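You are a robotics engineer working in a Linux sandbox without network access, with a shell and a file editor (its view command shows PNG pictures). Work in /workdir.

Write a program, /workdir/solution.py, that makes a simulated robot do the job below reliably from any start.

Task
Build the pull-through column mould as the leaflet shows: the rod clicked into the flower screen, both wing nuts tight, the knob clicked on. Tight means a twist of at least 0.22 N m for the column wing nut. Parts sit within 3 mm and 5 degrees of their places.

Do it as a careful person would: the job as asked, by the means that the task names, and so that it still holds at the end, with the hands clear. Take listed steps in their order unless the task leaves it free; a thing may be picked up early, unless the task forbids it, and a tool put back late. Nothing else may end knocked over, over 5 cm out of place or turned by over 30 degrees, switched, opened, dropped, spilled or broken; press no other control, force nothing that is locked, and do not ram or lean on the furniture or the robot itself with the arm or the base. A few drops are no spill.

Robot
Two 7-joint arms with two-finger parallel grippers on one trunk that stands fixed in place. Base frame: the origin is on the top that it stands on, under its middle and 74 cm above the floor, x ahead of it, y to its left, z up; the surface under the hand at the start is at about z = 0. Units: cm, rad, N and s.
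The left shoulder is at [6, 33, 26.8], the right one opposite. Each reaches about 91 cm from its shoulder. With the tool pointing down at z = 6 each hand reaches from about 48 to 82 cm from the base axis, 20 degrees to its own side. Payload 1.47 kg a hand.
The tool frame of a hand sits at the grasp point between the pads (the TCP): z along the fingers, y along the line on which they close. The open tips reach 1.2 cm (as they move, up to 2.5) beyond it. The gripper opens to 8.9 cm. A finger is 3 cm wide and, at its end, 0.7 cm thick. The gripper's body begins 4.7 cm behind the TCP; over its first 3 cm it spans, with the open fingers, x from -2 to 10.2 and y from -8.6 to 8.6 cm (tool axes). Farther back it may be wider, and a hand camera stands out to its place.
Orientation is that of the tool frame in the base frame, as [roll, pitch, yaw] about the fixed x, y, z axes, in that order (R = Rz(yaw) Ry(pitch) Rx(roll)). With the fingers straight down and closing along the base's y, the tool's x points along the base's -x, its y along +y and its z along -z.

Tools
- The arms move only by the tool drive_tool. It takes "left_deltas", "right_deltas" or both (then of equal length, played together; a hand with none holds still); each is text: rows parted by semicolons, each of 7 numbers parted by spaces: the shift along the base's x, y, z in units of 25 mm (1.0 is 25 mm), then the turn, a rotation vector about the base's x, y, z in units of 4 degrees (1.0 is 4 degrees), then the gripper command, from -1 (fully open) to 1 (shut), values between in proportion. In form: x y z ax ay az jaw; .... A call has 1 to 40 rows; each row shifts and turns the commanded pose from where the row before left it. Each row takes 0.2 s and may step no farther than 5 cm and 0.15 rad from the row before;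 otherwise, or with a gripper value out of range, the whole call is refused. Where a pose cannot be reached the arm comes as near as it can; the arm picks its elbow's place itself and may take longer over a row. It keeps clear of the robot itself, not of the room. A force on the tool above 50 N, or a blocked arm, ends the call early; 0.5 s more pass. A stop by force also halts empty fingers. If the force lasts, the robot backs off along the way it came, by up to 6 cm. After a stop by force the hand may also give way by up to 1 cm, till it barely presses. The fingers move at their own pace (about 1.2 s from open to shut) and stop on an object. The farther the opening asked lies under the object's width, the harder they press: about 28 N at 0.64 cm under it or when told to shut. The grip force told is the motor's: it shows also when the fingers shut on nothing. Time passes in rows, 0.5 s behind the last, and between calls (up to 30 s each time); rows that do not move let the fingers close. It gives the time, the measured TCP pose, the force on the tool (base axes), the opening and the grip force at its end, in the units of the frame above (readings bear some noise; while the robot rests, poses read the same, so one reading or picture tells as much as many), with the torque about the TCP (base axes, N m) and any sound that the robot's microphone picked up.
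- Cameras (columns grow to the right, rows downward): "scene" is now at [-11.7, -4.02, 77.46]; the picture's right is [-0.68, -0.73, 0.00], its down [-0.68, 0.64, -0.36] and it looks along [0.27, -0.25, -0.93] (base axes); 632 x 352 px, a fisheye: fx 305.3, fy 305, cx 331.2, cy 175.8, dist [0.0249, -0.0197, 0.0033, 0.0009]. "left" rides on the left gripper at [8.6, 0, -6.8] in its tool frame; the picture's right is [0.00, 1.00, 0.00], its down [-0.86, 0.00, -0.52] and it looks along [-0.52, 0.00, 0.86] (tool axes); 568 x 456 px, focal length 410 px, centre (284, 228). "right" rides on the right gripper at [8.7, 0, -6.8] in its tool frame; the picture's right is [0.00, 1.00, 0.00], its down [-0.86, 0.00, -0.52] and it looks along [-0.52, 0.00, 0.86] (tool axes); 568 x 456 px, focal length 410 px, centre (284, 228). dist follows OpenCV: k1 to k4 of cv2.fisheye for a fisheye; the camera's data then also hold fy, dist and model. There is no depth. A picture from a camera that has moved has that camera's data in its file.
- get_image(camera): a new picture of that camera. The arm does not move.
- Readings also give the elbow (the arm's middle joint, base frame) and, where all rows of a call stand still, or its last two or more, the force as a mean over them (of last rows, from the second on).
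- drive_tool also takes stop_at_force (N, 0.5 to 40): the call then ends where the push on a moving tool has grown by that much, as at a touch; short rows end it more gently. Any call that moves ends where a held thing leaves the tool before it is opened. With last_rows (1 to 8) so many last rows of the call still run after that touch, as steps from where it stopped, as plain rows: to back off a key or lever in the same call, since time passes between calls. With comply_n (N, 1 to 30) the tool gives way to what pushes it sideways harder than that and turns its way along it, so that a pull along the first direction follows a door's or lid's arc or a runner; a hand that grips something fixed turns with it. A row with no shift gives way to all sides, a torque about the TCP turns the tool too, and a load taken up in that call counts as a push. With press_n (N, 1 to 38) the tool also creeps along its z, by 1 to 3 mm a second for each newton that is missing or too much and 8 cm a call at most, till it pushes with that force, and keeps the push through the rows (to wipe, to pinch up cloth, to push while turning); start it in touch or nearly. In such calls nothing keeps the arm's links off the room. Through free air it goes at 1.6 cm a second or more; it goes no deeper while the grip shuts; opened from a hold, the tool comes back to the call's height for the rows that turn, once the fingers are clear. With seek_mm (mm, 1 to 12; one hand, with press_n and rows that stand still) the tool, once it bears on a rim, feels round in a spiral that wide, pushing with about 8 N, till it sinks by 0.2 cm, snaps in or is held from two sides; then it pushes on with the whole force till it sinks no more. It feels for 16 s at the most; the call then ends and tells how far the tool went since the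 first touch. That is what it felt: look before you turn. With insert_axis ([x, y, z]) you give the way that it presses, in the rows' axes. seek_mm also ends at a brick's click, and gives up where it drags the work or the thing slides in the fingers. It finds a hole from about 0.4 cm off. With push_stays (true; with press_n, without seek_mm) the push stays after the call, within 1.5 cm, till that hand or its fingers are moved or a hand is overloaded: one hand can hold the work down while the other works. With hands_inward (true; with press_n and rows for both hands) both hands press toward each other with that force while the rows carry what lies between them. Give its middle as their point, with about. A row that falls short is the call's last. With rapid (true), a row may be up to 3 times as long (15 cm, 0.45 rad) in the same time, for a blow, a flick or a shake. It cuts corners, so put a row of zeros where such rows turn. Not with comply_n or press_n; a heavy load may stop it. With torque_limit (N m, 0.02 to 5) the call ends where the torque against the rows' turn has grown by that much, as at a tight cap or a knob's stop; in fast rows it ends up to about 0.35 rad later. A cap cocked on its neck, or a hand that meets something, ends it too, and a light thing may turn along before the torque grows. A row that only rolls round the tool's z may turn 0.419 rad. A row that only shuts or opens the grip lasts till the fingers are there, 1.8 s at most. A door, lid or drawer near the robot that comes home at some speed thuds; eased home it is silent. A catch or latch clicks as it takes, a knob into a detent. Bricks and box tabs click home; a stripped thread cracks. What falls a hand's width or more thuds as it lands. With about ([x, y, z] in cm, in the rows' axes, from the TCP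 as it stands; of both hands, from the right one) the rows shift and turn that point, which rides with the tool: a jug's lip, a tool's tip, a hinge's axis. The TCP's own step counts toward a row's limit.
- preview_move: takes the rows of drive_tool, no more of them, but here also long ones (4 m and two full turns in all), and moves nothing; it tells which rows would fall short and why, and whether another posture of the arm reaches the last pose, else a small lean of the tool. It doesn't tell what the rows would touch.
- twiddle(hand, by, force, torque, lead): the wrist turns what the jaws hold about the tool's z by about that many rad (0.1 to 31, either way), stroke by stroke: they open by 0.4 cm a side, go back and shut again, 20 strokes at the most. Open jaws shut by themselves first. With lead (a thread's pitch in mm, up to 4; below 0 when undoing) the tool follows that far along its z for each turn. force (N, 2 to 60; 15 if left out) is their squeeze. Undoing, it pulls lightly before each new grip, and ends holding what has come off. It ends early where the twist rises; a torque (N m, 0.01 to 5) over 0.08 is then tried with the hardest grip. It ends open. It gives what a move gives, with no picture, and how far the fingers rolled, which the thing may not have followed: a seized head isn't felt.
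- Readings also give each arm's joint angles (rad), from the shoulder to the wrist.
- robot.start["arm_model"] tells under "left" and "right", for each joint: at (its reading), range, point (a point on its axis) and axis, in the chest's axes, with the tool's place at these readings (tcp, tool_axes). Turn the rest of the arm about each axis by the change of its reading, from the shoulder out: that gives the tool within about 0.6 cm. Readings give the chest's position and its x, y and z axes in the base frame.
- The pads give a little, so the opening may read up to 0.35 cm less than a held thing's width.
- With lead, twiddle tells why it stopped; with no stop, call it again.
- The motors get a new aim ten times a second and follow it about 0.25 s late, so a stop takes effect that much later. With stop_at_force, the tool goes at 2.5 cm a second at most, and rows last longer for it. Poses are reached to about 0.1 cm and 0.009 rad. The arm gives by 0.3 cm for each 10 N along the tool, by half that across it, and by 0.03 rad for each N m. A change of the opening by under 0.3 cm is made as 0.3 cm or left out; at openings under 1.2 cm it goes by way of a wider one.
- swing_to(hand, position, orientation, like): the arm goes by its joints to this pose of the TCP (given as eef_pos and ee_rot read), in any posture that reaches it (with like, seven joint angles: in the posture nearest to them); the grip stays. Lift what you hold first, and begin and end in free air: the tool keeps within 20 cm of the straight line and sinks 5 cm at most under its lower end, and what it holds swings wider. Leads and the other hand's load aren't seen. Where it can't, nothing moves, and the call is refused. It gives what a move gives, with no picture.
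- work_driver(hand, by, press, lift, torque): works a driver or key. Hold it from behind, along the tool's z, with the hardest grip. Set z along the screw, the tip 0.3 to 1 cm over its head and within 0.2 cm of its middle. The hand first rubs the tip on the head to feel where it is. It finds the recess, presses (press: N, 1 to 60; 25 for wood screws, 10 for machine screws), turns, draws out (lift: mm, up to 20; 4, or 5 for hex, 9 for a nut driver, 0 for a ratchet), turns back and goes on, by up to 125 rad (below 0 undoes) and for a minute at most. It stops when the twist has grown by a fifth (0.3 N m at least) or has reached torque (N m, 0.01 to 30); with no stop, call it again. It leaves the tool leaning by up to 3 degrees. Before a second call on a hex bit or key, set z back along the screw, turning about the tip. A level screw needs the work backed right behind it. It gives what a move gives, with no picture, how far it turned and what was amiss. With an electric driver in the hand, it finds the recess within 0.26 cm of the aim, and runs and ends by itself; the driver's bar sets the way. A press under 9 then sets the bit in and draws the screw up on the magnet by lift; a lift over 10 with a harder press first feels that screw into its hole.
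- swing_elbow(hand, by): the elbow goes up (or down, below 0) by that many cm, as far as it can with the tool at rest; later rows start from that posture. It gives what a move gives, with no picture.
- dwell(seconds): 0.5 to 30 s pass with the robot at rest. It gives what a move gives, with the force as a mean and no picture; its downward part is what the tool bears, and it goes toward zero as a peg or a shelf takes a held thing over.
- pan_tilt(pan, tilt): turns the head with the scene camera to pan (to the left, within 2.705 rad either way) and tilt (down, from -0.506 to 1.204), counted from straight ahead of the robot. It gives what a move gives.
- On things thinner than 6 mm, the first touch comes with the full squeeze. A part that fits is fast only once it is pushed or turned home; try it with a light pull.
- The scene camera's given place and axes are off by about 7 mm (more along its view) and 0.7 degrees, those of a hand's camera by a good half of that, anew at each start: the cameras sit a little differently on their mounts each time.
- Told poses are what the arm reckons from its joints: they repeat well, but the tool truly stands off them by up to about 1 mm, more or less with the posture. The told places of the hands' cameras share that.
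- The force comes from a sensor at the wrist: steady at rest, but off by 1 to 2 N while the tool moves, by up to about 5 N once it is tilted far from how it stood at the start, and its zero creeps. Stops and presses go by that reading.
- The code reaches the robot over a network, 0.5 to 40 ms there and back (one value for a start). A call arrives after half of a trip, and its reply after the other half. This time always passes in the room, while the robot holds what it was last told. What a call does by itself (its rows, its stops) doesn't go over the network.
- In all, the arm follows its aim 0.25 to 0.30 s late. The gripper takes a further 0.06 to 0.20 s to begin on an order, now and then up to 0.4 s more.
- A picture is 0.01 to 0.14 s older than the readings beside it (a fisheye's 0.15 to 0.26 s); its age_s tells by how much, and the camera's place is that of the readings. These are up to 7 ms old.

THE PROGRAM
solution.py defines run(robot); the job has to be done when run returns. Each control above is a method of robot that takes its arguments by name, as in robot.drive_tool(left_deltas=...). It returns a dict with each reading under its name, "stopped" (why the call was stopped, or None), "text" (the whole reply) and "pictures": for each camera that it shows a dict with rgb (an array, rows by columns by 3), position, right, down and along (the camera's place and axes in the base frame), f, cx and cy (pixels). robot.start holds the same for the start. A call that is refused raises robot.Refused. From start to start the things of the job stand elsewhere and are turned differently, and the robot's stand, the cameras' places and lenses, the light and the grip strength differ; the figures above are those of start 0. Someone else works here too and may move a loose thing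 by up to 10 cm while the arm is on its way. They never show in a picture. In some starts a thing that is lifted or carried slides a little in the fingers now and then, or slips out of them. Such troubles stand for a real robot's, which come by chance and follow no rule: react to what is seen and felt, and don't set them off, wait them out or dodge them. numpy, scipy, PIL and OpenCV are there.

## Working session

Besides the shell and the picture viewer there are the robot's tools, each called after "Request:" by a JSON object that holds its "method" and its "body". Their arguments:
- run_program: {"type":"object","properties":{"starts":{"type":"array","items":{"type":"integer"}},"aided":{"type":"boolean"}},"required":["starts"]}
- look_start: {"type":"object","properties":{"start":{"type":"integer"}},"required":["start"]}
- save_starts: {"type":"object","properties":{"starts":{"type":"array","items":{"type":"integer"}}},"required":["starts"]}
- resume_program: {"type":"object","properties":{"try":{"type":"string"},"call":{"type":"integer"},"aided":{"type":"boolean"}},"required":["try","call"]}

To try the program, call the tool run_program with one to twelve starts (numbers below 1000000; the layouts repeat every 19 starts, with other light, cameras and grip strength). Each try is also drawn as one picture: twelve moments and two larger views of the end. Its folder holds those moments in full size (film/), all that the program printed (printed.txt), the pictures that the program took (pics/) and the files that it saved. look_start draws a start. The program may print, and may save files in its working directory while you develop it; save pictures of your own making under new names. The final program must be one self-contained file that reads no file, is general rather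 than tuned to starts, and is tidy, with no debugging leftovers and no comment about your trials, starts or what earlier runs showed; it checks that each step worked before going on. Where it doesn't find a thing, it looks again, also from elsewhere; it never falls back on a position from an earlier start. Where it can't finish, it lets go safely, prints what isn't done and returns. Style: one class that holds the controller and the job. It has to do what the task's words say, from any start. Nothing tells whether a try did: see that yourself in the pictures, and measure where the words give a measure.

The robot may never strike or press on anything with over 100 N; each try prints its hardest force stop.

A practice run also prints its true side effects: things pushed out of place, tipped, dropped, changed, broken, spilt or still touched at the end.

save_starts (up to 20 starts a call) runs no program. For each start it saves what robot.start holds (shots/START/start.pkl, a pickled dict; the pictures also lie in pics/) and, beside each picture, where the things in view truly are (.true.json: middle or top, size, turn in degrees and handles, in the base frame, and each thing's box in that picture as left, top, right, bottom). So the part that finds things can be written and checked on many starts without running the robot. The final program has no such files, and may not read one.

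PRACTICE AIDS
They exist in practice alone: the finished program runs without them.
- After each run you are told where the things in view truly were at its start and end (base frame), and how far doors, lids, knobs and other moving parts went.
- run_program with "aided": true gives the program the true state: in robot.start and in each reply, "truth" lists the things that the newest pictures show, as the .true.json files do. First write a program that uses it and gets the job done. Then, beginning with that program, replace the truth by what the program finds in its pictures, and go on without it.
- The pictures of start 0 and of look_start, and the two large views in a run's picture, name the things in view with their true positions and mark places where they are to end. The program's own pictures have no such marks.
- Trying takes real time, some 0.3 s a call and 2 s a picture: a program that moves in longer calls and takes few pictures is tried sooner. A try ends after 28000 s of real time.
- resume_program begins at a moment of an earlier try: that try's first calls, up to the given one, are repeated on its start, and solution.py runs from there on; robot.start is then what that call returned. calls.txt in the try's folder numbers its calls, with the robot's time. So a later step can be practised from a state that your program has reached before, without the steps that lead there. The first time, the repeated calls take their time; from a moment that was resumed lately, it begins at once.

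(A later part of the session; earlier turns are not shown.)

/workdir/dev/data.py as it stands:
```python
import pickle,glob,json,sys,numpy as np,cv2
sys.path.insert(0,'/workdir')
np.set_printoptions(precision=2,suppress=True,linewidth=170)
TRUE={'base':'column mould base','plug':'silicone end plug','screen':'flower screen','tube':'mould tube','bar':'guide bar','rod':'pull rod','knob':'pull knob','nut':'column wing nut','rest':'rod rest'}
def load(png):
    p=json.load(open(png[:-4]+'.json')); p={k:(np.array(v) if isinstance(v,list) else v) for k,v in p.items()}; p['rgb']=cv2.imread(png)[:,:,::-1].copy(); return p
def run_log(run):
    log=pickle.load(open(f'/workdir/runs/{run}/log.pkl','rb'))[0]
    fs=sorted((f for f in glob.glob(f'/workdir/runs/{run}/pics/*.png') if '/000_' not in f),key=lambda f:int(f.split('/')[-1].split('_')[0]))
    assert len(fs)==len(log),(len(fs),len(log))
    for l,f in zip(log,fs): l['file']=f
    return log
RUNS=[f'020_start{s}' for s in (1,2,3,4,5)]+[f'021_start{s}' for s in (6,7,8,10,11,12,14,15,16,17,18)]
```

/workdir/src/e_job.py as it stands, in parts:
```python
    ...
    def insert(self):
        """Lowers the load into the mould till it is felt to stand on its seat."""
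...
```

```bash
cd /workdir && cat src/e_job.py src/z_run.py; cat dev/z_log.py dev/z_drop.py
```

```text
    # ------------------------------------------------------------------ choosing grips

    def grips(self, name, rough):
        """Ways to take a standing part; a rough grip only serves to move it to a better place."""
        kind = kind_of(name)
        part = PARTS[kind]
        leans = {"tube": TUBE_LEANS, "plug": (0, 10, -10, 18, -18)}.get(kind, (0, 10, -10, 18, -18, 26, -26))
        headings = (0, 180) if kind == "bar" or (kind == "nut" and not rough) else range(0, 360, 15)
        offsets = (0.0, -3.0, 3.0) if kind == "bar" else (0.0,)
        opening = part.opening + 2.0 * (rough and kind == "nut")
        if rough:
            leans, offsets = (0, 15, 30, 45, -15, -30), (0.0, -3.0, 3.0, -6.5, 6.5) if kind == "bar" else (0.0, 0.8)
        for lean, offset, heading in product(leans, offsets, headings):
            axes = tool_axes(heading, lean)
            tips = about_z(heading) @ (-offset, 0, part.tip + 1.5 * abs(np.sin(np.radians(lean))))
            yield SimpleNamespace(pose=frame(tips - axes[:, 2] * tip_reach(part.width), axes), opening=opening,
                                  style=(lean, offset), rough=rough, cost=0.3 * (abs(lean) - abs(leans[0])) + (lean > 0) + 2 * abs(offset))

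    def seat(self, name):
        """Where a part belongs in the mould."""
        x = {"first nut": POST_SPACING, "second nut": -POST_SPACING}.get(name, 0.0)
        return self.poses["base"] @ upright(x, 0, PARTS[kind_of(name)].seat)

    def seat_turns(self, hand, name, grip):
        """The turns of a part on its seat that a hand can make with this grip, as (cost, turn), best first."""
        part = PARTS[kind_of(name)]
        balls = self.obstacles([name, *{"plug", "screen", "tube", "bar"} & set(self.fitted)])
        balls = balls[balls[:, 2] > 2.0]
        options = []
        for turn in (0, 180) if name == "bar" else range(0, 360, 15):
            pose = spun(self.seat(name), turn) @ grip
            over = shifted(pose, z=part.over - part.seat)
            if apart(self.within_span(hand, over), over) < 0.01:
                options.append((self.strain(hand, pose, part.width + 1.2, balls), turn))
        return sorted(option for option in options if np.isfinite(option[0]))

    def seat_turn(self, name, grip):
        """The best of these turns that the robot says the working hand can reach, or None."""
        load = SimpleNamespace(name=name, pose=inverse(grip))
        for _, turn in self.seat_turns(self.hand, name, grip)[:8]:
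            goal = spun(self.seat(name), turn) @ grip
            if self.in_reach(self.route(self.hand, self.aim[self.hand], goal, PARTS[kind_of(name)].width, load)):
                return turn
        return None

    def choose_grip(self, name, failed):
        """Picks the hand and the grip for a part, unlike the failed tool poses, and brings that hand to work."""
        pose, balls = self.poses[name], self.obstacles([name])
        for rough in (False, True):
            options, placing = [], {}
            for hand, grip in product(HANDS, self.grips(name, rough)):
                cost = grip.cost + self.strain(hand, pose @ grip.pose, grip.opening, balls) + 5.0 * (hand != self.hand)
                if np.isfinite(cost) and not rough:
                    if (hand, grip.style) not in placing:
                        placing[hand, grip.style] = min(self.seat_turns(hand, name, grip.pose), default=(np.inf,))[0]
                    cost += placing[hand, grip.style]
                if np.isfinite(cost):
                    cost += sum(15.0 for old in failed if np.linalg.norm(turn_between(old, pose @ grip.pose)) < 0.6)
                    options.append((cost, hand, grip))
            options.sort(key=lambda option: option[0])
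            for hand in dict.fromkeys(option[1] for option in options):
                self.use(hand)
                useless = []
                for grip in [option[2] for option in options if option[1] == hand][:60]:
                    if grip.style in useless:
                        continue
                    way = self.route(hand, self.aim[hand], pose @ grip.pose, grip.opening)
                    if min(clearance(corner, grip.opening, balls) for corner in way[-8:]) > 0.2 and self.in_reach(way):
                        if rough or self.seat_turn(name, grip.pose) is not None:
                            self.trace("grip", name, grip.style, rough)
                            return grip
                        useless.append(grip.style)
        raise RuntimeError(f"no hand can take the {name} where it is")

    # ------------------------------------------------------------------ handling

    def still_there(self, name, slack):
        """Looks at a part again; False where it has been moved."""
        expected = self.poses[name]
        return (self.locate(name) and apart(self.poses[name], expected) < slack
                and np.linalg.norm(turn_between(self.poses[name], expected)) < 0.4 * slack)

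    def take(self, name):
        """Picks a part up, looking at it again on the way in case it has been moved."""
        part, failed = PARTS[kind_of(name)], []
        for _ in range(8):
            grip = self.choose_grip(name, failed)
            hover = part.height - part.tip + 2.0
            self.grip(grip.opening)
            self.travel(shifted(self.poses[name] @ grip.pose, z=hover), slack=1.5)
            if not self.still_there(name, 1.0):
                continue
            goal = self.poses[name] @ grip.pose
            self.move(shifted(goal, z=hover - 1.0))
            if not self.move(shifted(goal, z=0.3), 0.5, stop_at_force=6) or self.miss(shifted(goal, z=0.3)) > 0.5:
                failed.append(goal)
            else:
                self.settle(goal)
                if not self.still_there(name, 0.3):
                    continue
                self.grip(part.squeeze)
                if -0.45 < self.sense("width") - part.width < 0.45 + grip.opening - part.opening:
                    self.load = SimpleNamespace(name=name, pose=inverse(self.tool()) @ self.poses[name])
                    self.load.pose[1, 3] = 0.0
                    self.rise(4.5, 1.0)
                    if not grip.rough:
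                        return
                    self.set_aside()
                    continue
                self.grip(grip.opening)
            self.move(shifted(goal, z=hover))
            self.locate(name)
        raise RuntimeError(f"could not get hold of the {name}")

    def holding_at(self, place, height=0.0):
        """The tool's pose that holds the load at a height over a place."""
        return shifted(place, z=height) @ inverse(self.load.pose)

    def free_places(self):
        """Places where the load can be stood down and both hands can get at it, best first."""
        if self.load.name == "rod":
            return [shifted(self.poses["rest"], z=PARTS["rod"].foot)]
        free = self.bare & ~self.off_table & ~footprint(self.obstacles())
        room = np.minimum(ndimage.distance_transform_edt(free) * CELL, 10.0)[::12, ::12].ravel()
        places = TABLE[::12, ::12].reshape(-1, 3)
        cost = 0.05 * np.linalg.norm(places - self.tool()[:3, 3], axis=1) - room
        cost += 0.1 * np.linalg.norm(places - (32, 0, 0), axis=1)
        return [frame(place) for place in places[cost.argsort()[:30]]]

    def set_aside(self):
        """Stands the load down on a free place."""
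        name, hand = self.load.name, self.hand
        part = PARTS[kind_of(name)]
        balls, opening = self.obstacles(), min(FULL_OPENING, self.sense("width") + 2.0)
        self.locate_load()
        for free in self.free_places():
            cost, turn = min((self.strain(hand, self.holding_at(spun(free, turn)), opening, balls), turn)
                             for turn in range(0, 360, 30))
            place = spun(free, turn)
            if np.isfinite(cost) and self.in_reach(self.route(hand, self.aim[hand], self.holding_at(place), opening)):
                self.travel(self.holding_at(place, 5.0), slack=1.5)
                self.locate_load()
                self.settle(self.holding_at(place, 4.0), self.load.pose[:3, 3])
                self.move(self.holding_at(place, -0.4), 0.3, stop_at_force=5)
                self.load, self.poses[name] = None, place
                self.grip(opening)
                self.rise(part.height - part.tip + 2.0)
                self.locate(name)
                return
        raise RuntimeError(f"there is no room to put the {name} down")

    def bring_over(self):
        """Carries the load to just over its seat; gives the turn with which it is to go on."""
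        name = self.load.name
        part = PARTS[kind_of(name)]
        for _ in range(3):
            self.locate_load()
            turn = self.seat_turn(name, inverse(self.load.pose))
            if turn is None:
                break
            above = self.holding_at(spun(self.seat(name), turn), part.over - part.seat + 2.5)
            self.travel(self.within_span(self.hand, above), slack=1.5)
            if self.check("base", self.locate_load()):
                self.move(self.holding_at(spun(self.seat(name), turn), part.over - part.seat))
                return turn
            self.search("base")
        raise RuntimeError(f"the {self.hand} hand cannot bring the {name} to the mould")

    def insert(self):
        """Lowers the load into the mould till it is felt to stand on its seat."""
        name = self.load.name
        part = PARTS[kind_of(name)]
        turn, near = self.bring_over(), part.entry - part.seat + 0.5
        self.move(self.holding_at(spun(self.seat(name), turn), near + 0.7), 0.5, stop_at_force=6)
        for ahead, across in ((0, 0), (0, 0), (0.2, 0), (-0.2, 0), (0, 0.2), (0, -0.2), (0.45, 0), (-0.45, 0)):
            self.check("base", self.locate_load())
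            seat = spun(self.seat(name), turn)
            aim = shifted(seat, *about_z(bearing(-self.tool()[:3, 0])) @ (ahead, across, 0))
            self.settle(self.holding_at(aim, near), self.load.pose[:3, 3])
            for force in (5, 9):
                self.move(self.holding_at(aim, -0.6), 0.2, stop_at_force=force)
                gap = (self.tool() @ self.load.pose)[2, 3] - part.seat
                self.trace("gap", name, gap)
                if gap < 0.25:
                    self.poses[name] = seat
                    return
            self.move(self.holding_at(aim, near + 0.7), 0.5)
        raise RuntimeError(f"the {name} does not go down onto its seat")

    def release(self):
        part, self.load = PARTS[kind_of(self.load.name)], None
        self.grip(part.width + 1.2)

    def push(self, force):
        """Pushes straight down till a click is heard, the force is reached or the part slides in the fingers."""
        floor = self.tool()[2, 3] - 0.6
        for _ in range(16):
            felt = self.sense("force")
            if self.clicked() or felt[2] > force or self.tool()[2, 3] < floor:
                break
            self.drive([shifted(self.aim[self.hand], *np.clip(0.015 * felt[:2], -0.05, 0.05), -0.25)] * 3)
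        self.trace("push")
        aim = self.aim[self.hand]
        self.move(shifted(aim, z=self.tool()[2, 3] - aim[2, 3]))

    def click_in(self, name):
        """Pushes a part home in the grip, and with the fingertips on its top where the grip is too weak."""
        part = PARTS[name]
        self.push(26.0)
        self.release()
        if not self.clicked():
            self.rise(part.height - part.tip + 2.5)
            self.grip(0.0)
            top = self.seat(name)[:3, 3] + (0, 0, part.height + tip_reach(0.0))
            pose = frame(top, tool_axes(bearing(-self.tool()[:3, 0])))
            self.settle(shifted(pose, z=1.0))
            self.move(shifted(pose, z=-0.5), 0.2, stop_at_force=4)
            self.push(30.0)
            self.rise(1.5)
        if not self.clicked():
            raise RuntimeError(f"the {name} did not click")

    # ------------------------------------------------------------------ wing nuts

    def nut_station(self, name):
        """Brings a hand to work that can turn over a nut; gives its pose with the last joint in the middle."""
        position = (*self.seat(name)[:2, 3], NUT_HOME + 0.8 + tip_reach(2.2))
        balls = self.obstacles(self.fitted + [name, "base"])
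        options = []
        for hand, bias in product(HANDS, (0, -40, 40)):
            pose = frame(position, tool_axes(bearing(position - self.shoulder[hand]) + 180 + bias))
            cost = max(self.strain(hand, spun(pose, turn), 4.8, balls) for turn in range(-90, 91, 30))
            options.append((cost + 5.0 * (hand != self.hand), hand, pose))
        for _, hand, pose in sorted(options, key=lambda option: option[0]):
            self.use(hand)
            sweep = [spun(pose, turn) for turn in (45, 90, 0, -45, -90)]
            if self.in_reach(self.route(hand, self.aim[hand], pose, 4.8) + sweep):
                return pose
        raise RuntimeError(f"no hand can turn the {name}")

    def run_down(self, name):
        """Spins a nut down its post between loosely shut fingers, which push the wings but cannot drag the post."""
        self.grip(4.8)
        middle = self.nut_station(name)
        wings = wrap(bearing(self.poses[name][:3, 0]) - bearing(middle[:3, 0]), 180)

        def sweep(a, b, step):
            return [spun(middle, turn) for turn in np.linspace(a, b, int(abs(b - a) / step) + 2)[1:]]

        self.travel(shifted(spun(middle, wings), z=3.0))
        if not self.check(name, self.look()):
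            raise RuntimeError(f"the {name} is not on its post")
        middle[:2, 3] = self.poses[name][:2, 3]
        self.move(spun(middle, wings), 0.5, stop_at_force=6)
        self.settle(spun(middle, wings))
        self.grip(2.2)
        for stroke in range(20):
            free = self.drive(sweep(wings, -90, 15), torque_limit=0.11)
            if not free:
                self.trace("strokes", stroke)
                return middle
            self.drive([4.8] + sweep(-90, 90, 22) + [2.2])
            wings = 90
        raise RuntimeError(f"the {name} does not take its thread")

    def twist(self, samples=3):
        """The torque against a clockwise turn, as a mean of several readings."""
        torques = []
        for _ in range(samples):
            self.rest(2)
            torques.append(self.sense("ft_torque")[2])
        return np.mean(torques)

    def tighten(self, name, middle):
        """Turns a snug nut on in small steps, bearing down on it so that the base cannot turn along."""
        self.grip(4.8)
        at = wrap(bearing(self.tool()[:3, 0]) - bearing(middle[:3, 0]))
        wings = wrap(at + 27 - 30, 180) + 30
        self.drive([spun(middle, turn) for turn in np.linspace(at, wings, 12)])
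        self.poses[name] = upright(*middle[:2, 3], NUT_HOME, bearing(middle[:3, 0]) + wings)
        self.check(name, self.look())
        self.settle(shifted(spun(middle, wings), z=-0.4))
        zero = self.twist(6)
        bias = self.sense("force")
        self.grip(0.0)
        floor = self.aim[self.hand][2, 3] - 0.3
        torque, turned = 0.0, 0.0
        while torque < NUT_TORQUE and turned < 100:
            felt, aim = self.sense("force") - bias, self.aim[self.hand]
            sink = np.clip(0.02 * (felt[2] - 8.0), max(-0.15, floor - aim[2, 3]), 0.1) if torque > 0.12 else 0.0
            step = np.clip((NUT_TORQUE - torque) / 0.02, 2.0, 6.0)
            self.move(shifted(spun(aim, -step), *np.clip(0.01 * felt[:2], -0.06, 0.06), sink))
            turned += step
            torque = self.twist(2 if torque < 0.2 else 4) - zero
        self.trace('tight', turned, torque)
        self.move(shifted(spun(self.aim[self.hand], 4.0), z=0.2))
        self.grip(4.8)
        self.rise(3.0)
        self.poses[name] = spun(self.poses[name], -turned)
        self.check(name, self.look())
        if torque < NUT_TORQUE:
            raise RuntimeError(f"the {name} does not come tight")

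    # ------------------------------------------------------------------ the job

    def fit(self, name):
        """Takes one part from the table to its place in the mould and fastens it there."""
        self.take(name)
        self.sounds = ""
        self.insert()
        if name in ("rod", "knob"):
            self.click_in(name)
        else:
            self.release()
        if kind_of(name) == "nut":
            self.tighten(name, self.run_down(name))
        else:
            self.rise(PARTS[name].height - PARTS[name].tip + 2.0)
            self.check(name, self.look())
        self.fitted.append(name)

    def let_go(self):
        """Lifts the hand clear, and puts down what it still holds."""
        if self.load:
            self.climb(self.tool()[2, 3] + 3.0)
            self.set_aside()
        elif self.sense("gripper_force") > 3.0:
            self.grip(min(FULL_OPENING, self.sense("width") + 2.0))
        self.climb()

    def persist(self, step, name=None):
        """Does a step, starting it afresh where it goes wrong."""
        for tries_left in (3, 2, 1, 0):
            try:
                if tries_left < 3:
                    self.let_go()
                    if name:
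                        self.search(name)
                return step(name) if name else step()
            except (RuntimeError, self.robot.Refused) as trouble:
                if not tries_left:
                    raise
                print(f"Trying again: {trouble}.")

    def build(self):
        try:
            self.hand = "left"
            self.use("right")
            self.persist(self.survey)
            for name in STEPS:
                self.persist(self.fit, name)
        except (RuntimeError, self.robot.Refused) as trouble:
            print(f"Stopped: {trouble}. Not done: {', '.join(name for name in STEPS if name not in self.fitted)}.")
        try:
            self.let_go()
        except (RuntimeError, self.robot.Refused) as trouble:
            print(f"The hand is not clear: {trouble}.")


def run(robot):
    MouldBuilder(robot).build()


import pickle, time, traceback
class Logged(MouldBuilder):
    log=[]; steps=[]
    def note(self,r):
        super().note(r); h=self.hand
        self.steps.append(dict(t=r['time'],hand=h,tool=self.tool(),aim=self.aim[h],load=self.load and self.load.name,w=r[h+'_width'],g=r[h+'_gripper_force'],F=r[h+'_force'],T=r[h+'_ft_torque'],q=r[h+'_joint angles'],truth=r.get('truth'),heard=r.get('heard'),stopped=r['stopped'],call=self.robot.calls))
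        if r.get('heard') and 'snap' not in r['heard']: print('HEARD',r['heard'],r['time'])
    def trace(self,*a):
        self.steps[-1].setdefault('trace',[]).append(a)
    def look(self):
        v=super().look()
        self.log.append(dict(hand=self.hand,tool=self.tool(),w=float(self.sense('width')),truth=self.robot.last.get('truth'),t=self.reading['time'],load=self.load and (self.load.name,self.load.pose.copy()),poses=dict(self.poses),step=len(self.steps)-1,call=self.robot.calls))
        return v
    def fit(self,name):
        self.states.append((self.robot.calls,name,pickle.dumps({k:v for k,v in vars(self).items() if k not in('robot','reading','states')})))
        super().fit(name)
class Counted:
    def __init__(s,r): s.r=r; s.calls=0; s.start=r.start; s.Refused=r.Refused
    def __getattr__(s,n):
        def f(**k):
            s.calls+=1; s.last=getattr(s.r,n)(**k); return s.last
        return f
def run(robot):
    m=Logged(Counted(robot)); m.states=[]; t=time.time()
    try: m.build()
    except Exception as e: print(traceback.format_exc()[-400:])
    pickle.dump((m.log,m.steps,m.mount,m.wood,m.states),open('log.pkl','wb')); print('done',len(m.fitted),round(time.time()-t))


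import pickle, time, traceback
class Logged(MouldBuilder):
    log=[]; steps=[]
    def note(self,r):
        super().note(r); h=self.hand
        self.steps.append(dict(t=r['time'],hand=h,tool=self.tool(),aim=self.aim[h],load=self.load and self.load.name,w=r[h+'_width'],g=r[h+'_gripper_force'],F=r[h+'_force'],T=r[h+'_ft_torque'],q=r[h+'_joint angles'],truth=r.get('truth'),heard=r.get('heard'),stopped=r['stopped'],call=self.robot.calls))
    def trace(self,*a):
        self.steps[-1].setdefault('trace',[]).append(a)
    def look(self):
        v=super().look()
        self.log.append(dict(hand=self.hand,tool=self.tool(),w=float(self.sense('width')),truth=self.robot.last.get('truth'),t=self.reading['time'],load=self.load and (self.load.name,self.load.pose.copy()),poses=dict(self.poses),step=len(self.steps)-1,call=self.robot.calls))
        return v
    def fit(self,name):
        self.states.append((self.robot.calls,name,pickle.dumps({k:v for k,v in vars(self).items() if k not in('robot','reading','states')})))
        super().fit(name)
class Counted:
    def __init__(s,r): s.r=r; s.calls=0; s.start=r.start; s.Refused=r.Refused
    def __getattr__(s,n):
        def f(**k):
            s.calls+=1; s.last=getattr(s.r,n)(**k); return s.last
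        return f
TRUE={'plug':'silicone end plug','screen':'flower screen','tube':'mould tube','bar':'guide bar','rod':'pull rod','knob':'pull knob','nut':'column wing nut'}
class Drop(Logged):
    def build(self):
        rng=np.random.default_rng(int(abs(self.tool()[0,3])*100))
        self.hand='left'; self.use('right'); self.survey()
        for name in ('tube','plug','screen','knob','first nut','second nut','bar','rod'):
          try:
            self.take(name); part=PARTS[kind_of(name)]
            turn=self.seat_turn(name,inverse(self.load.pose))
            goal=self.within_span(self.hand,self.holding_at(spun(self.seat(name),turn),part.over-part.seat+2.5))
            c=[self.aim[self.hand]]+self.route(self.hand,self.aim[self.hand],goal,part.width,self.load)
            steps=[p for a,b in zip(c,c[1:]) for p in ramp(a,b,4.,.14)]
            self.drive(steps[:int(len(steps)*rng.uniform(.2,.8))+1])
            a=self.aim[self.hand]; self.move(a@nudge(np.array([0,0,0,0,rng.uniform(10,40)*rng.choice([-1,1]),0])))
            self.load=None; self.grip(8.9); self.note(self.robot.dwell(seconds=4))
            near=self.tool()[:2,3]; del self.poses[name]; self.use('right'); n=len(self.log)
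            across=about_z(bearing(near-self.shoulder[self.hand][:2]))[:2,1]
            for side in (-1,1): self.look_down(near+7*side*across)
            other=[p for k,p in self.poses.items() if kind_of(k)==kind_of(name)]
            c=[o for l in self.log[n:] for o in l['truth'] if o['name']==TRUE[kind_of(name)] and not any(np.linalg.norm(o['centre'][:2]-p[:2,3])<1.2 for p in other)]
            if not c: print(name,'gone'); continue
            o=c[-1]; print(name,'moved',round(np.linalg.norm(o['centre'][:2]-near)),'z',o['centre'][2],'tilt',o['tilt'],end='; ')
            self.circle(np.array(o['centre'][:2])+rng.normal(0,1,2))
            for l in self.log[n:]: l['drop']=name
            self.poses[name]=upright(*o['centre'][:2],0,o['yaw'])
          except RuntimeError as e: print(name,e); self.load=None; self.grip(8.9); self.climb()
        self.states.append((0,'end',pickle.dumps({k:v for k,v in vars(self).items() if k not in('robot','reading','states')})))
def run(robot):
    m=Drop(Counted(robot)); m.states=[]; t=time.time()
    try: m.build()
    except Exception as e: print(traceback.format_exc()[-400:])
    pickle.dump((m.log,m.steps,m.mount,m.wood,m.states),open('log.pkl','wb')); print('done',len(m.fitted),round(time.time()-t))
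```

```bash
cd /workdir && cat dev/v1.py; cat dev/slips.py; cat dev/steps.py; ls; ls runs 2>/dev/null | tail -30
```

```text
import sys; sys.path.insert(0,'/workdir/dev')
from data import *
from solution import *
from vis import save
def truths(ls,kind):
    T={tuple(o['centre']):o for l in ls for o in l['truth'] if o['name']==TRUE[kind]}
    h={'base':17,'rest':3.5}.get(kind) or PARTS[kind].height
    return [upright(*o['centre'][:2],o['foot_top_z'][0] if o['tilt']<1 else o['centre'][2]-h/2,o['yaw']) for o in T.values()]
def truth(l,kind,near=None):
    return min(truths([l],kind),key=lambda p:np.linalg.norm((p-(l['tool'] if near is None else near))[:3,3]),default=None)
def mk(l,mount,wood=None):
    p=load(l['file']); v=make_view(p,mount,l['tool'],l['w']); v.rgb=p['rgb']
    if wood is not None: balance(v,wood)
    return v
def draw(view,items,half=None,size=450,gain=1.25,text=''):
    pts=[outline(view,k,p,c)[1] for k,p,c in items]; a=pts[0] if len(pts[0]) else np.array([284+228j])
    u,v=(a.real.min()+a.real.max())/2,(a.imag.min()+a.imag.max())/2; half=half or max(np.ptp(a.real),np.ptp(a.imag))*.58+4; k=size/2/half
    im=cv2.warpAffine(np.clip(view.rgb[...,::-1]*gain,0,255).astype(np.uint8),np.array([[-k,0,size/2+u*k],[0,-k,size/2+v*k]]),(size,size),flags=cv2.INTER_CUBIC)
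    for a,col in zip(pts,[(0,255,255),(255,255,0),(255,0,255)]*9):
        for z in a: cv2.circle(im,(int((size/2-(z.real-u)*k)*16),int((size/2-(z.imag-v)*k)*16)),12,col,-1,cv2.LINE_AA,4)
    cv2.putText(im,text,(3,14),0,.45,(0,255,0),1,cv2.LINE_AA)
    return im
def cals():
    c=pickle.load(open('/tmp/cal0.pkl','rb')); c.update(pickle.load(open('/tmp/cal1.pkl','rb'))); return c
def new_log(run):
    log,steps,mount,wood,states=pickle.load(open(f'/workdir/runs/{run}/log.pkl','rb'))
    fs=sorted((f for f in glob.glob(f'/workdir/runs/{run}/pics/*.png') if '/000_' not in f),key=lambda f:int(f.split('/')[-1].split('_')[0]))
    assert len(fs)==len(log),(len(fs),len(log))
    for l,f in zip(log,fs): l['file']=f
    return log,steps,mount,wood,states
def drops():
    for r in sorted(glob.glob('/workdir/runs/023*')):
        r=r.split('/')[-1]; log,steps,mount,wood,states=new_log(r)
        for name in dict.fromkeys(l['drop'] for l in log if 'drop' in l):
            L=[l for l in log if l.get('drop')==name]; k=kind_of(name)
            c=[o for l in L[2:] for o in l['truth'] if o['name']==TRUE[k]]
            if not c: continue
            o=min(c,key=lambda o:np.linalg.norm(o['centre'][:2]-L[2]['tool'][:2,3]))
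            if o['centre'][2]>0: yield SimpleNamespace(run=r,name=name,kind=k,L=L,o=o,state=pickle.loads(states[-1][2]),views=lambda L=L,mount=mount,wood=wood:[mk(l,mount['right'],wood['right']) for l in L])
def crop(v,p,half,size=230,text='',items=()):
    z=project(v,np.array(p)); k=size/2/half; u,w=z.real,z.imag
    im=cv2.warpAffine(np.clip(v.rgb[...,::-1]*1.2,0,255).astype(np.uint8),np.array([[-k,0,size/2+u*k],[0,-k,size/2+w*k]]),(size,size),flags=cv2.INTER_CUBIC)
    for kind,pose in items:
        for z in outline(v,kind,pose,v.covers)[1]: cv2.circle(im,(int((size/2-(z.real-u)*k)*16),int((size/2-(z.imag-w)*k)*16)),6,(0,255,255),-1,cv2.LINE_AA,4)
    cv2.putText(im,text,(3,12),0,.4,(255,255,0),1,cv2.LINE_AA); return im
from data import *
from solution import *
for r in sys.argv[1:]:
    r=r.split('/')[-1]
    try: st=pickle.load(open(f'/workdir/runs/{r}/log.pkl','rb'))[1]
    except Exception: continue
    prev=None; carry_t=0; out=[]
    for a,s in zip(st,st[1:]):
        if not s['load']: prev=None; continue
        c=[o for o in s['truth'] or [] if o['name']==TRUE[kind_of(s['load'])]]; carry_t+=s['t']-a['t']
        lost=s['w']<PARTS[kind_of(s['load'])].width-.55
        if not c:
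            if lost: out.append(f"  {s['load']} t{s['t']} LOST unseen")
            continue
        o=min(c,key=lambda o:np.linalg.norm(o['centre']-s['tool'][:3,3])); loc=carry(inverse(s['tool']),o['centre'])
        if prev is None:
            t0=a['t']; c=[o for o in a['truth'] if o['name']==TRUE[kind_of(s['load'])]]; prev=min((carry(inverse(a['tool']),o['centre']) for o in c),key=np.linalg.norm,default=loc)
        if np.linalg.norm(loc-prev)>.25 or lost: out.append(f"  {s['load']} t{a['t']}-{s['t']} (+{a['t']-t0:.1f}) d={np.linalg.norm(loc-prev):.1f} w{a['w']}->{s['w']} g{a['g']} tool {a['tool'][:3,3].round()}->{s['tool'][:3,3].round()} obj {o['centre']} tilt {o['tilt']} {(s['stopped'] or '')[:7]}")
        prev=loc
    print(r,'held',round(carry_t),*['\n'+o for o in out])
import pickle,numpy as np,sys
sys.path.insert(0,'/workdir')
from scipy.spatial.transform import Rotation
np.set_printoptions(precision=2,suppress=True)
log,steps=pickle.load(open(f'/workdir/runs/{sys.argv[1]}/log.pkl','rb'))[:2]
t0,t1=map(float,sys.argv[2:4]); key=sys.argv[4] if len(sys.argv)>4 else '##'
for s in steps:
    if t0<=s['t']<=t1:
        T=s['tool']; hd=np.degrees(np.arctan2(-T[1,0],-T[0,0])); ln=np.degrees(np.arcsin(-T[2,0]))
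        print(s['t'],s['hand'][0],T[:3,3],f'h{hd:.0f} l{ln:.0f}',s['w'],s['F'],(s['stopped'] or '')[11:60],s.get('trace',''),[(o['centre'],o['yaw'],o['tilt']) for o in s.get('truth') or [] if key in o['name']])
__pycache__
dev
pics
runs
shots
solution.py
src
start0
020_start5
020_start6
021_start10
021_start11
021_start12
021_start14
021_start15
021_start16
021_start17
021_start18
021_start6
021_start7
021_start8
021_start9
022_start10
022_start11
022_start13
022_start16
022_start17
022_start4
022_start8
022_start9
023_start19
023_start20
023_start24
023_start26
023_start31
023_start34
023_start36
023_start37
```

```bash
cd /workdir && cat > dev/traces.py <<'EOF'
import pickle,numpy as np,sys,glob
sys.path.insert(0,'/workdir')
for pat in sys.argv[1:]:
  for r in sorted(glob.glob(f'/workdir/runs/{pat}*')):
    try: steps=pickle.load(open(f'{r}/log.pkl','rb'))[1]
    except Exception: continue
    out=[]
    for s in steps:
        for t in s.get('trace',[]):
            k=t[0]
            if k=='grip': out.append(f"\n  {t[1]} {s['hand'][0]}{t[2]}{'R' if t[3] else ''} t{s['t']:.0f}")
            elif k=='check': out.append(f"{t[1][:2]}{t[2]*100:.0f}")
            elif k=='held': out.append(f"h{t[2]*100:.0f}")
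            elif k=='gap': out.append(f"gap{t[2]:.2f}")
            elif k=='tight': out.append(f"tight{t[1]:.0f}/{t[2]:.2f}")
            elif k=='strokes': out.append(f"str{t[1]}")
            elif k=='push': out.append(f"push{s['F'][2]:.0f}")
            elif k=='find': out.append(f"F{t[1][:2]}{t[2]*100:.0f}")
    print(r.split('/')[-1],*out)
EOF
python3 dev/traces.py 022; cd dev; python3 slips.py ../runs/022* ../runs/021* ../runs/023*
```

```text
022_start10 Fba68 Fpl73 Fsc68 Fkn52 Fba72 Fre54 Ftu39 Ffi36 Fse35 
  plug r(0, 0.0) t60 pl82 pl83 h71 h70 ba80 h65 ba82 gap0.06 pl51 
  screen r(0, 0.0) t104 sc83 sc75 h75 h77 ba86 h73 ba87 gap0.12 sc72 
  rod r(0, 0.0) t140 re77 re76 h78 h66 ba86 h65 ba82 gap0.06 push15 ro74 
  tube r(-25, 0.0) t175 tu55 tu45 h57 h54 ba65 h61 ba68 gap-0.04 tu77 
  bar r(10, 3.0) t212 ba82 ba79 h73 h77 ba79 h76 ba79 gap-0.01 ba80 
  first nut r(0, 0.0) t254 fi64 fi77 h71 h70 ba74 h71 ba70 gap0.02 fi72 str12 fi66 tight52/0.39 fi66 
  second nut l(15, 0.0)R t474 se54 se61
022_start11 Fba71 Fpl67 Fsc65 Fkn62 Fba61 Fre51 Ftu29 Ffi39 Fse38 
  plug r(0, 0.0) t56 pl81 pl83 h50 h53 ba83 h61 ba82 gap0.03 pl70 
  screen r(0, 0.0) t99 sc1 Fsc65 
  screen r(0, 0.0) t115 sc78 sc76 h73 h81 ba87 h74 ba87 gap-0.07 sc84 
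  rod r(0, 0.0) t145 re75 re78 h69 h60 ba85 h61 ba86 gap0.01 push14 ro83 
  tube r(-25, 0.0) t180 tu60 tu52 h57 Ftu6 Ftu3 Ftu7 Ftu13 Ftu11 Ftu4 Ftu3 Ftu5 Ftu3 Ftu7 Ftu12 Ftu12 Ftu4 Ftu3 Ftu6 Ftu3 Ftu7 Ftu13 Ftu12 Ftu4 Ftu3
022_start13 Fba68 Fpl73 Fsc66 Fkn48 Fba69 Fre53 Ftu46 Ffi38 Fse35 
  plug r(0, 0.0) t58 pl81 pl77 h57 h61 ba87 h67 ba77 gap0.09 pl66 
  screen r(0, 0.0) t98 sc83 sc83 h76 h78 ba88 h77 ba90 gap0.13 sc77 
  rod r(0, 0.0) t129 re74 re75 h77 h64 ba86 h65 ba86 gap0.05 push13 ro83 
  tube r(-25, 0.0) t164 tu59 tu52 h55 h53 ba65 h65 ba63 gap1.60 gap-0.02 tu73 
  bar r(-10, -3.0) t208 ba80 ba75 h68 h69 ba81 h70 ba77 gap0.03 ba82 
  first nut r(0, 0.0) t248 fi65 fi79 h72 h64 ba77 h66 ba78 gap0.02 fi68 str12 fi74 tight56/0.34 fi37 
  second nut r(-26, 0.0) t433 se71 se72 h69 h71 ba64 h71 ba64 gap0.87 gap-0.31 se73 str12 se73 tight54/0.37 se62 
  knob r(0, 0.0) t616 kn69 kn65 h63 h61 ba76 h62 ba72 gap0.04 push15 kn81
022_start16 Fba68 Fpl70 Fsc64 Fkn56 Fba50 Fre47 Ftu40 Ffi35 Fse33 
  plug r(0, 0.0) t58 pl75 pl76 h62 h67 ba81 h65 ba85 gap0.11 pl70 
  screen r(0, 0.0) t104 sc86 sc85 h81 h76 ba83 h76 ba85 gap0.20 sc68 
  rod r(0, 0.0) t137 re71 re73 h78 h62 ba85 h56 ba82 gap0.14 push8 ro81 
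  tube r(-25, 0.0) t172 tu60 tu51 h56 h50 ba62 h59 ba64 gap2.05 gap2.05 h59 ba63 gap2.08 gap2.08 h59 ba64 gap1.87 gap0.02 tu78 
  bar r(-10, -3.0) t231 ba80 ba74 h64 h68 ba82 h65 ba80 gap0.04 ba80 
  first nut r(0, 0.0) t271 fi59 fi72 h64 h65 ba71 h70 ba68 gap0.03 fi68 str12 fi64 tight52/0.39 fi27 
  second nut r(0, 0.0) t457 se61 se78 h62 h55 ba70 h63 ba72 gap-0.03 se66 str12 se66 tight55/0.36 se57 
  knob r(0, 0.0) t642 kn2 Fkn55 
  knob r(0, 0.0) t658 kn72 kn68 h57 h57 ba77 h60 ba78 gap-0.07 push18 kn68
022_start17 Fba64 Fpl70 Fsc66 Fkn44 Fba61 Fre45 Ftu32 Ffi33 Fse27 
  plug r(0, 0.0) t60 pl74 pl78 h45 h63 ba79 h63 ba89 gap0.03 pl62 
  screen r(0, 0.0) t102 sc80 sc80 h69 h67 ba83 h62 ba87 gap0.11 sc57 
  rod r(0, 0.0) t141 re70 re74 h78 h59 ba83 h55 ba81 gap-0.00 push14 ro75 
  tube r(-25, 0.0) t181 tu55 tu45 h53 Ftu9 Ftu3 Ftu4 Ftu13 Ftu5 Ftu4 Ftu7 Ftu5 Ftu3 Ftu7 Ftu12 Ftu7 Ftu3 Ftu7 Ftu5 Ftu4 Ftu5 Ftu13 Ftu3 Ftu3 Ftu7
022_start4 Fba68 Fpl70 Fsc65 Fkn56 Fba67 Fre51 Ftu36 Ffi35 Fse29 
  plug r(0, 0.0) t57 pl79 pl80 h62 h56 ba77 h66 ba86 gap-0.02 pl53 
  screen r(0, 0.0) t97 sc86 sc83 h81 h69 ba83 h68 ba89 gap0.06 sc75 
  rod r(0, 0.0) t138 re73 re76 h54 h64 ba86 h60 ba84 gap0.01 push15 ro62 
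  tube r(-25, 0.0) t175 tu62 tu49 h56 h55 ba61 h60 ba66 gap0.00 tu77 
  bar r(-10, -3.0) t220 ba83 ba78 h71 h68 ba79 h70 ba80 gap0.01 ba80 
  first nut r(0, 0.0) t268 fi65 fi75 h75 h56 ba75 h56 ba69 gap0.08 fi69 str12 fi66 tight52/0.35 fi28 
  second nut r(15, 0.0)R t514 se49 se54 h49 h58 se55 
  second nut r(0, 0.0) t550 se64 se80 h66 h56 ba79 h56 ba78 gap0.06 se61 str12 se60 tight53/0.36 se31 
  knob r(0, 0.0) t739 kn79 kn67 h62 h65 ba82 h60 ba80 gap0.02 push20 kn69
022_start8 Fba50 Fpl70 Fsc62 Fkn38 Fba61 Fre44 Ftu31 Ffi28 Fse22 
  plug r(0, 0.0) t58 pl68 pl66 h32 Fpl48 
  plug r(0, 0.0) t93 pl22 Fpl44 
  plug r(0, 0.0) t109 pl25 Fpl42 
  plug r(0, 0.0) t125 pl23 Fpl42 
  plug r(0, 0.0) t141 pl25 Fpl44 
  plug r(0, 0.0) t157 pl24 Fpl44 
  plug r(0, 0.0) t173 pl24 Fpl45 
  plug r(0, 0.0) t189 pl25 Fpl44 
  plug r(0, 0.0) t205 pl22 Fpl44 Fpl43 
  plug r(0, 0.0) t227 pl22 Fpl43 
  plug r(0, 0.0) t244 pl24 Fpl42 
  plug r(0, 0.0) t259 pl25 Fpl44 
  plug r(0, 0.0) t276 pl25 Fpl44 
  plug r(0, 0.0) t291 pl25 Fpl43 
  plug r(0, 0.0) t307 pl22 Fpl42 
  plug r(0, 0.0) t324 pl26 Fpl44 
  plug r(0, 0.0) t340 pl24 Fpl43 Fpl42 
  plug r(0, 0.0) t361 pl25 Fpl42 
  plug r(0, 0.0) t378 pl21 Fpl42 
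  plug r(0, 0.0) t394 pl25 Fpl44 
  plug r(0, 0.0) t410 pl26 Fpl43 
  plug r(0, 0.0) t426 pl26 Fpl44 
  plug r(0, 0.0) t442 pl23 Fpl44 
  plug r(0, 0.0) t458 pl25 Fpl43 
  plug r(0, 0.0) t473 pl23 Fpl42
022_start9 Fba67 Fpl73 Fsc67 Fkn57 Fba59 Fre50 Ftu43 Ffi30 Fse24 
  plug r(0, 0.0) t56 pl77 pl82 h49 h49 ba84 h61 ba82 gap-0.09 pl66 
  screen r(0, 0.0) t97 sc84 sc83 h81 h60 ba81 h66 ba86 gap0.20 sc64 
  rod r(0, 0.0) t136 re73 re76 h74 h68 ba86 h66 ba87 gap-0.02 push15 ro57 
  tube r(-25, 0.0) t172 tu61 tu54 h58 Ftu41 
  tube r(-25, 0.0) t196 tu61 tu52 Ftu40 
  tube r(-25, 0.0) t217 tu61 tu54 h59 h56 ba62 h61 ba61 gap-0.01 tu76 
  bar r(10, 3.0) t259 ba76 ba78 h74 h70 ba64 h70 ba65 gap0.01 ba78 
  first nut r(0, 0.0) t297 fi63 fi75 h70 h63 ba73 h61 ba78 gap-0.05 fi59 str12 fi59 tight58/0.42 fi61 
  second nut r(15, 0.0)R t490 se52 se57 h55 h62 se54 
  second nut r(0, 0.0) t520 se56 se77 h64 h41 ba74 h60 ba77 gap-0.04 se61 str12 se62 tight54/0.34 se28 
  knob r(0, 0.0) t710 kn66 kn64 h62 h61 ba56 h62 ba61 gap-0.01 push19 kn69
022_start10 held 126 
  second nut t488.1-489.3 (+0.0) d=3.7 w1.55->0.0 g27.7 tool [ 20. -33.   3.]->[ 20. -33.   7.] obj [20.2, -34.3, 1.0] tilt 0 stopped
022_start11 held 58 
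  tube t197.5-199.9 (+2.3) d=21.8 w5.75->4.72 g27.0 tool [ 48. -10.  16.]->[ 48. -10.  33.] obj [54.3, -8.5, 6.6] tilt 34 stopped
022_start13 held 155
022_start16 held 171
022_start17 held 65 
  tube t198.6-202.1 (+2.3) d=29.8 w5.81->4.75 g26.3 tool [28. -6. 16.]->[31. -8. 37.] obj [37.5, 2.5, 3.4] tilt 87 stopped
022_start4 held 185
022_start8 held 8 
  plug t79.5-84.9 (+2.4) d=20.6 w4.76->3.91 g26.8 tool [ 10. -11.   8.]->[ 31. -23.  23.] obj [24.3, -19.7, 1.8] tilt 145 stopped
022_start9 held 181 
  tube t187.0-188.7 (+2.3) d=14.1 w5.76->4.83 g24.9 tool [36. 15. 16.]->[36. 15. 26.] obj [36.7, 15.2, 6.1] tilt 1 stopped 
  tube t208.2-209.8 (+0.0) d=4.5 w5.73->4.83 g23.7 tool [36. 15. 12.]->[36. 14. 16.] obj [36.8, 15.2, 6.0] tilt 0 stopped
021_start10 held 54 
  tube t150.0-151.6 (+0.0) d=2.8 w5.75->5.67 g24.0 tool [ 38. -16.  10.]->[ 38. -16.  15.] obj [37.9, -16.2, 7.8] tilt 1 
021_start11 held 53
021_start12 held 142
021_start14 held 138
021_start15 held 160
021_start16 held 133 
  plug t68.5-71.6 (+1.5) d=0.3 w4.73->4.67 g23.6 tool [21. -1.  8.]->[36. -9. 18.] obj [36.1, -9.2, 15.2] tilt 2 
021_start17 held 115 
  rod t134.2-135.7 (+0.0) d=0.9 w0.76->0.76 g27.9 tool [ 41. -12.  16.]->[ 41. -12.  21.] obj [41.4, -12.5, 12.6] tilt 0  
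  second nut t427.8-430.6 (+1.5) d=20.3 w1.59->0.0 g28.1 tool [ 20. -14.   7.]->[ 29. -16.  23.] obj [26.8, -14.9, 1.0] tilt 0 stopped
021_start18 held 145
021_start6 held 150
021_start7 held 138
021_start8 held 56 
  plug t77.9-82.7 (+1.7) d=0.3 w4.71->4.67 g26.9 tool [  1. -11.   8.]->[ 34. -27.  18.] obj [33.9, -27.0, 15.2] tilt 2  
  tube t170.8-172.6 (+0.0) d=4.5 w5.73->4.83 g23.9 tool [29.  3. 11.]->[29.  3. 15.] obj [30.1, 3.3, 6.0] tilt 0 stopped
021_start9 held 0
023_start19 held 44
023_start20 held 46
023_start24 held 157 
  plug t196.2-197.2 (+6.8) d=4.2 w4.73->3.63 g26.0 tool [15. 13.  7.]->[15. 13.  7.] obj [15.3, 13.1, 1.0] tilt 0 stopped
023_start26 held 63
023_start31 held 50
023_start34 held 45
023_start36 held 51
023_start37 held 141
```

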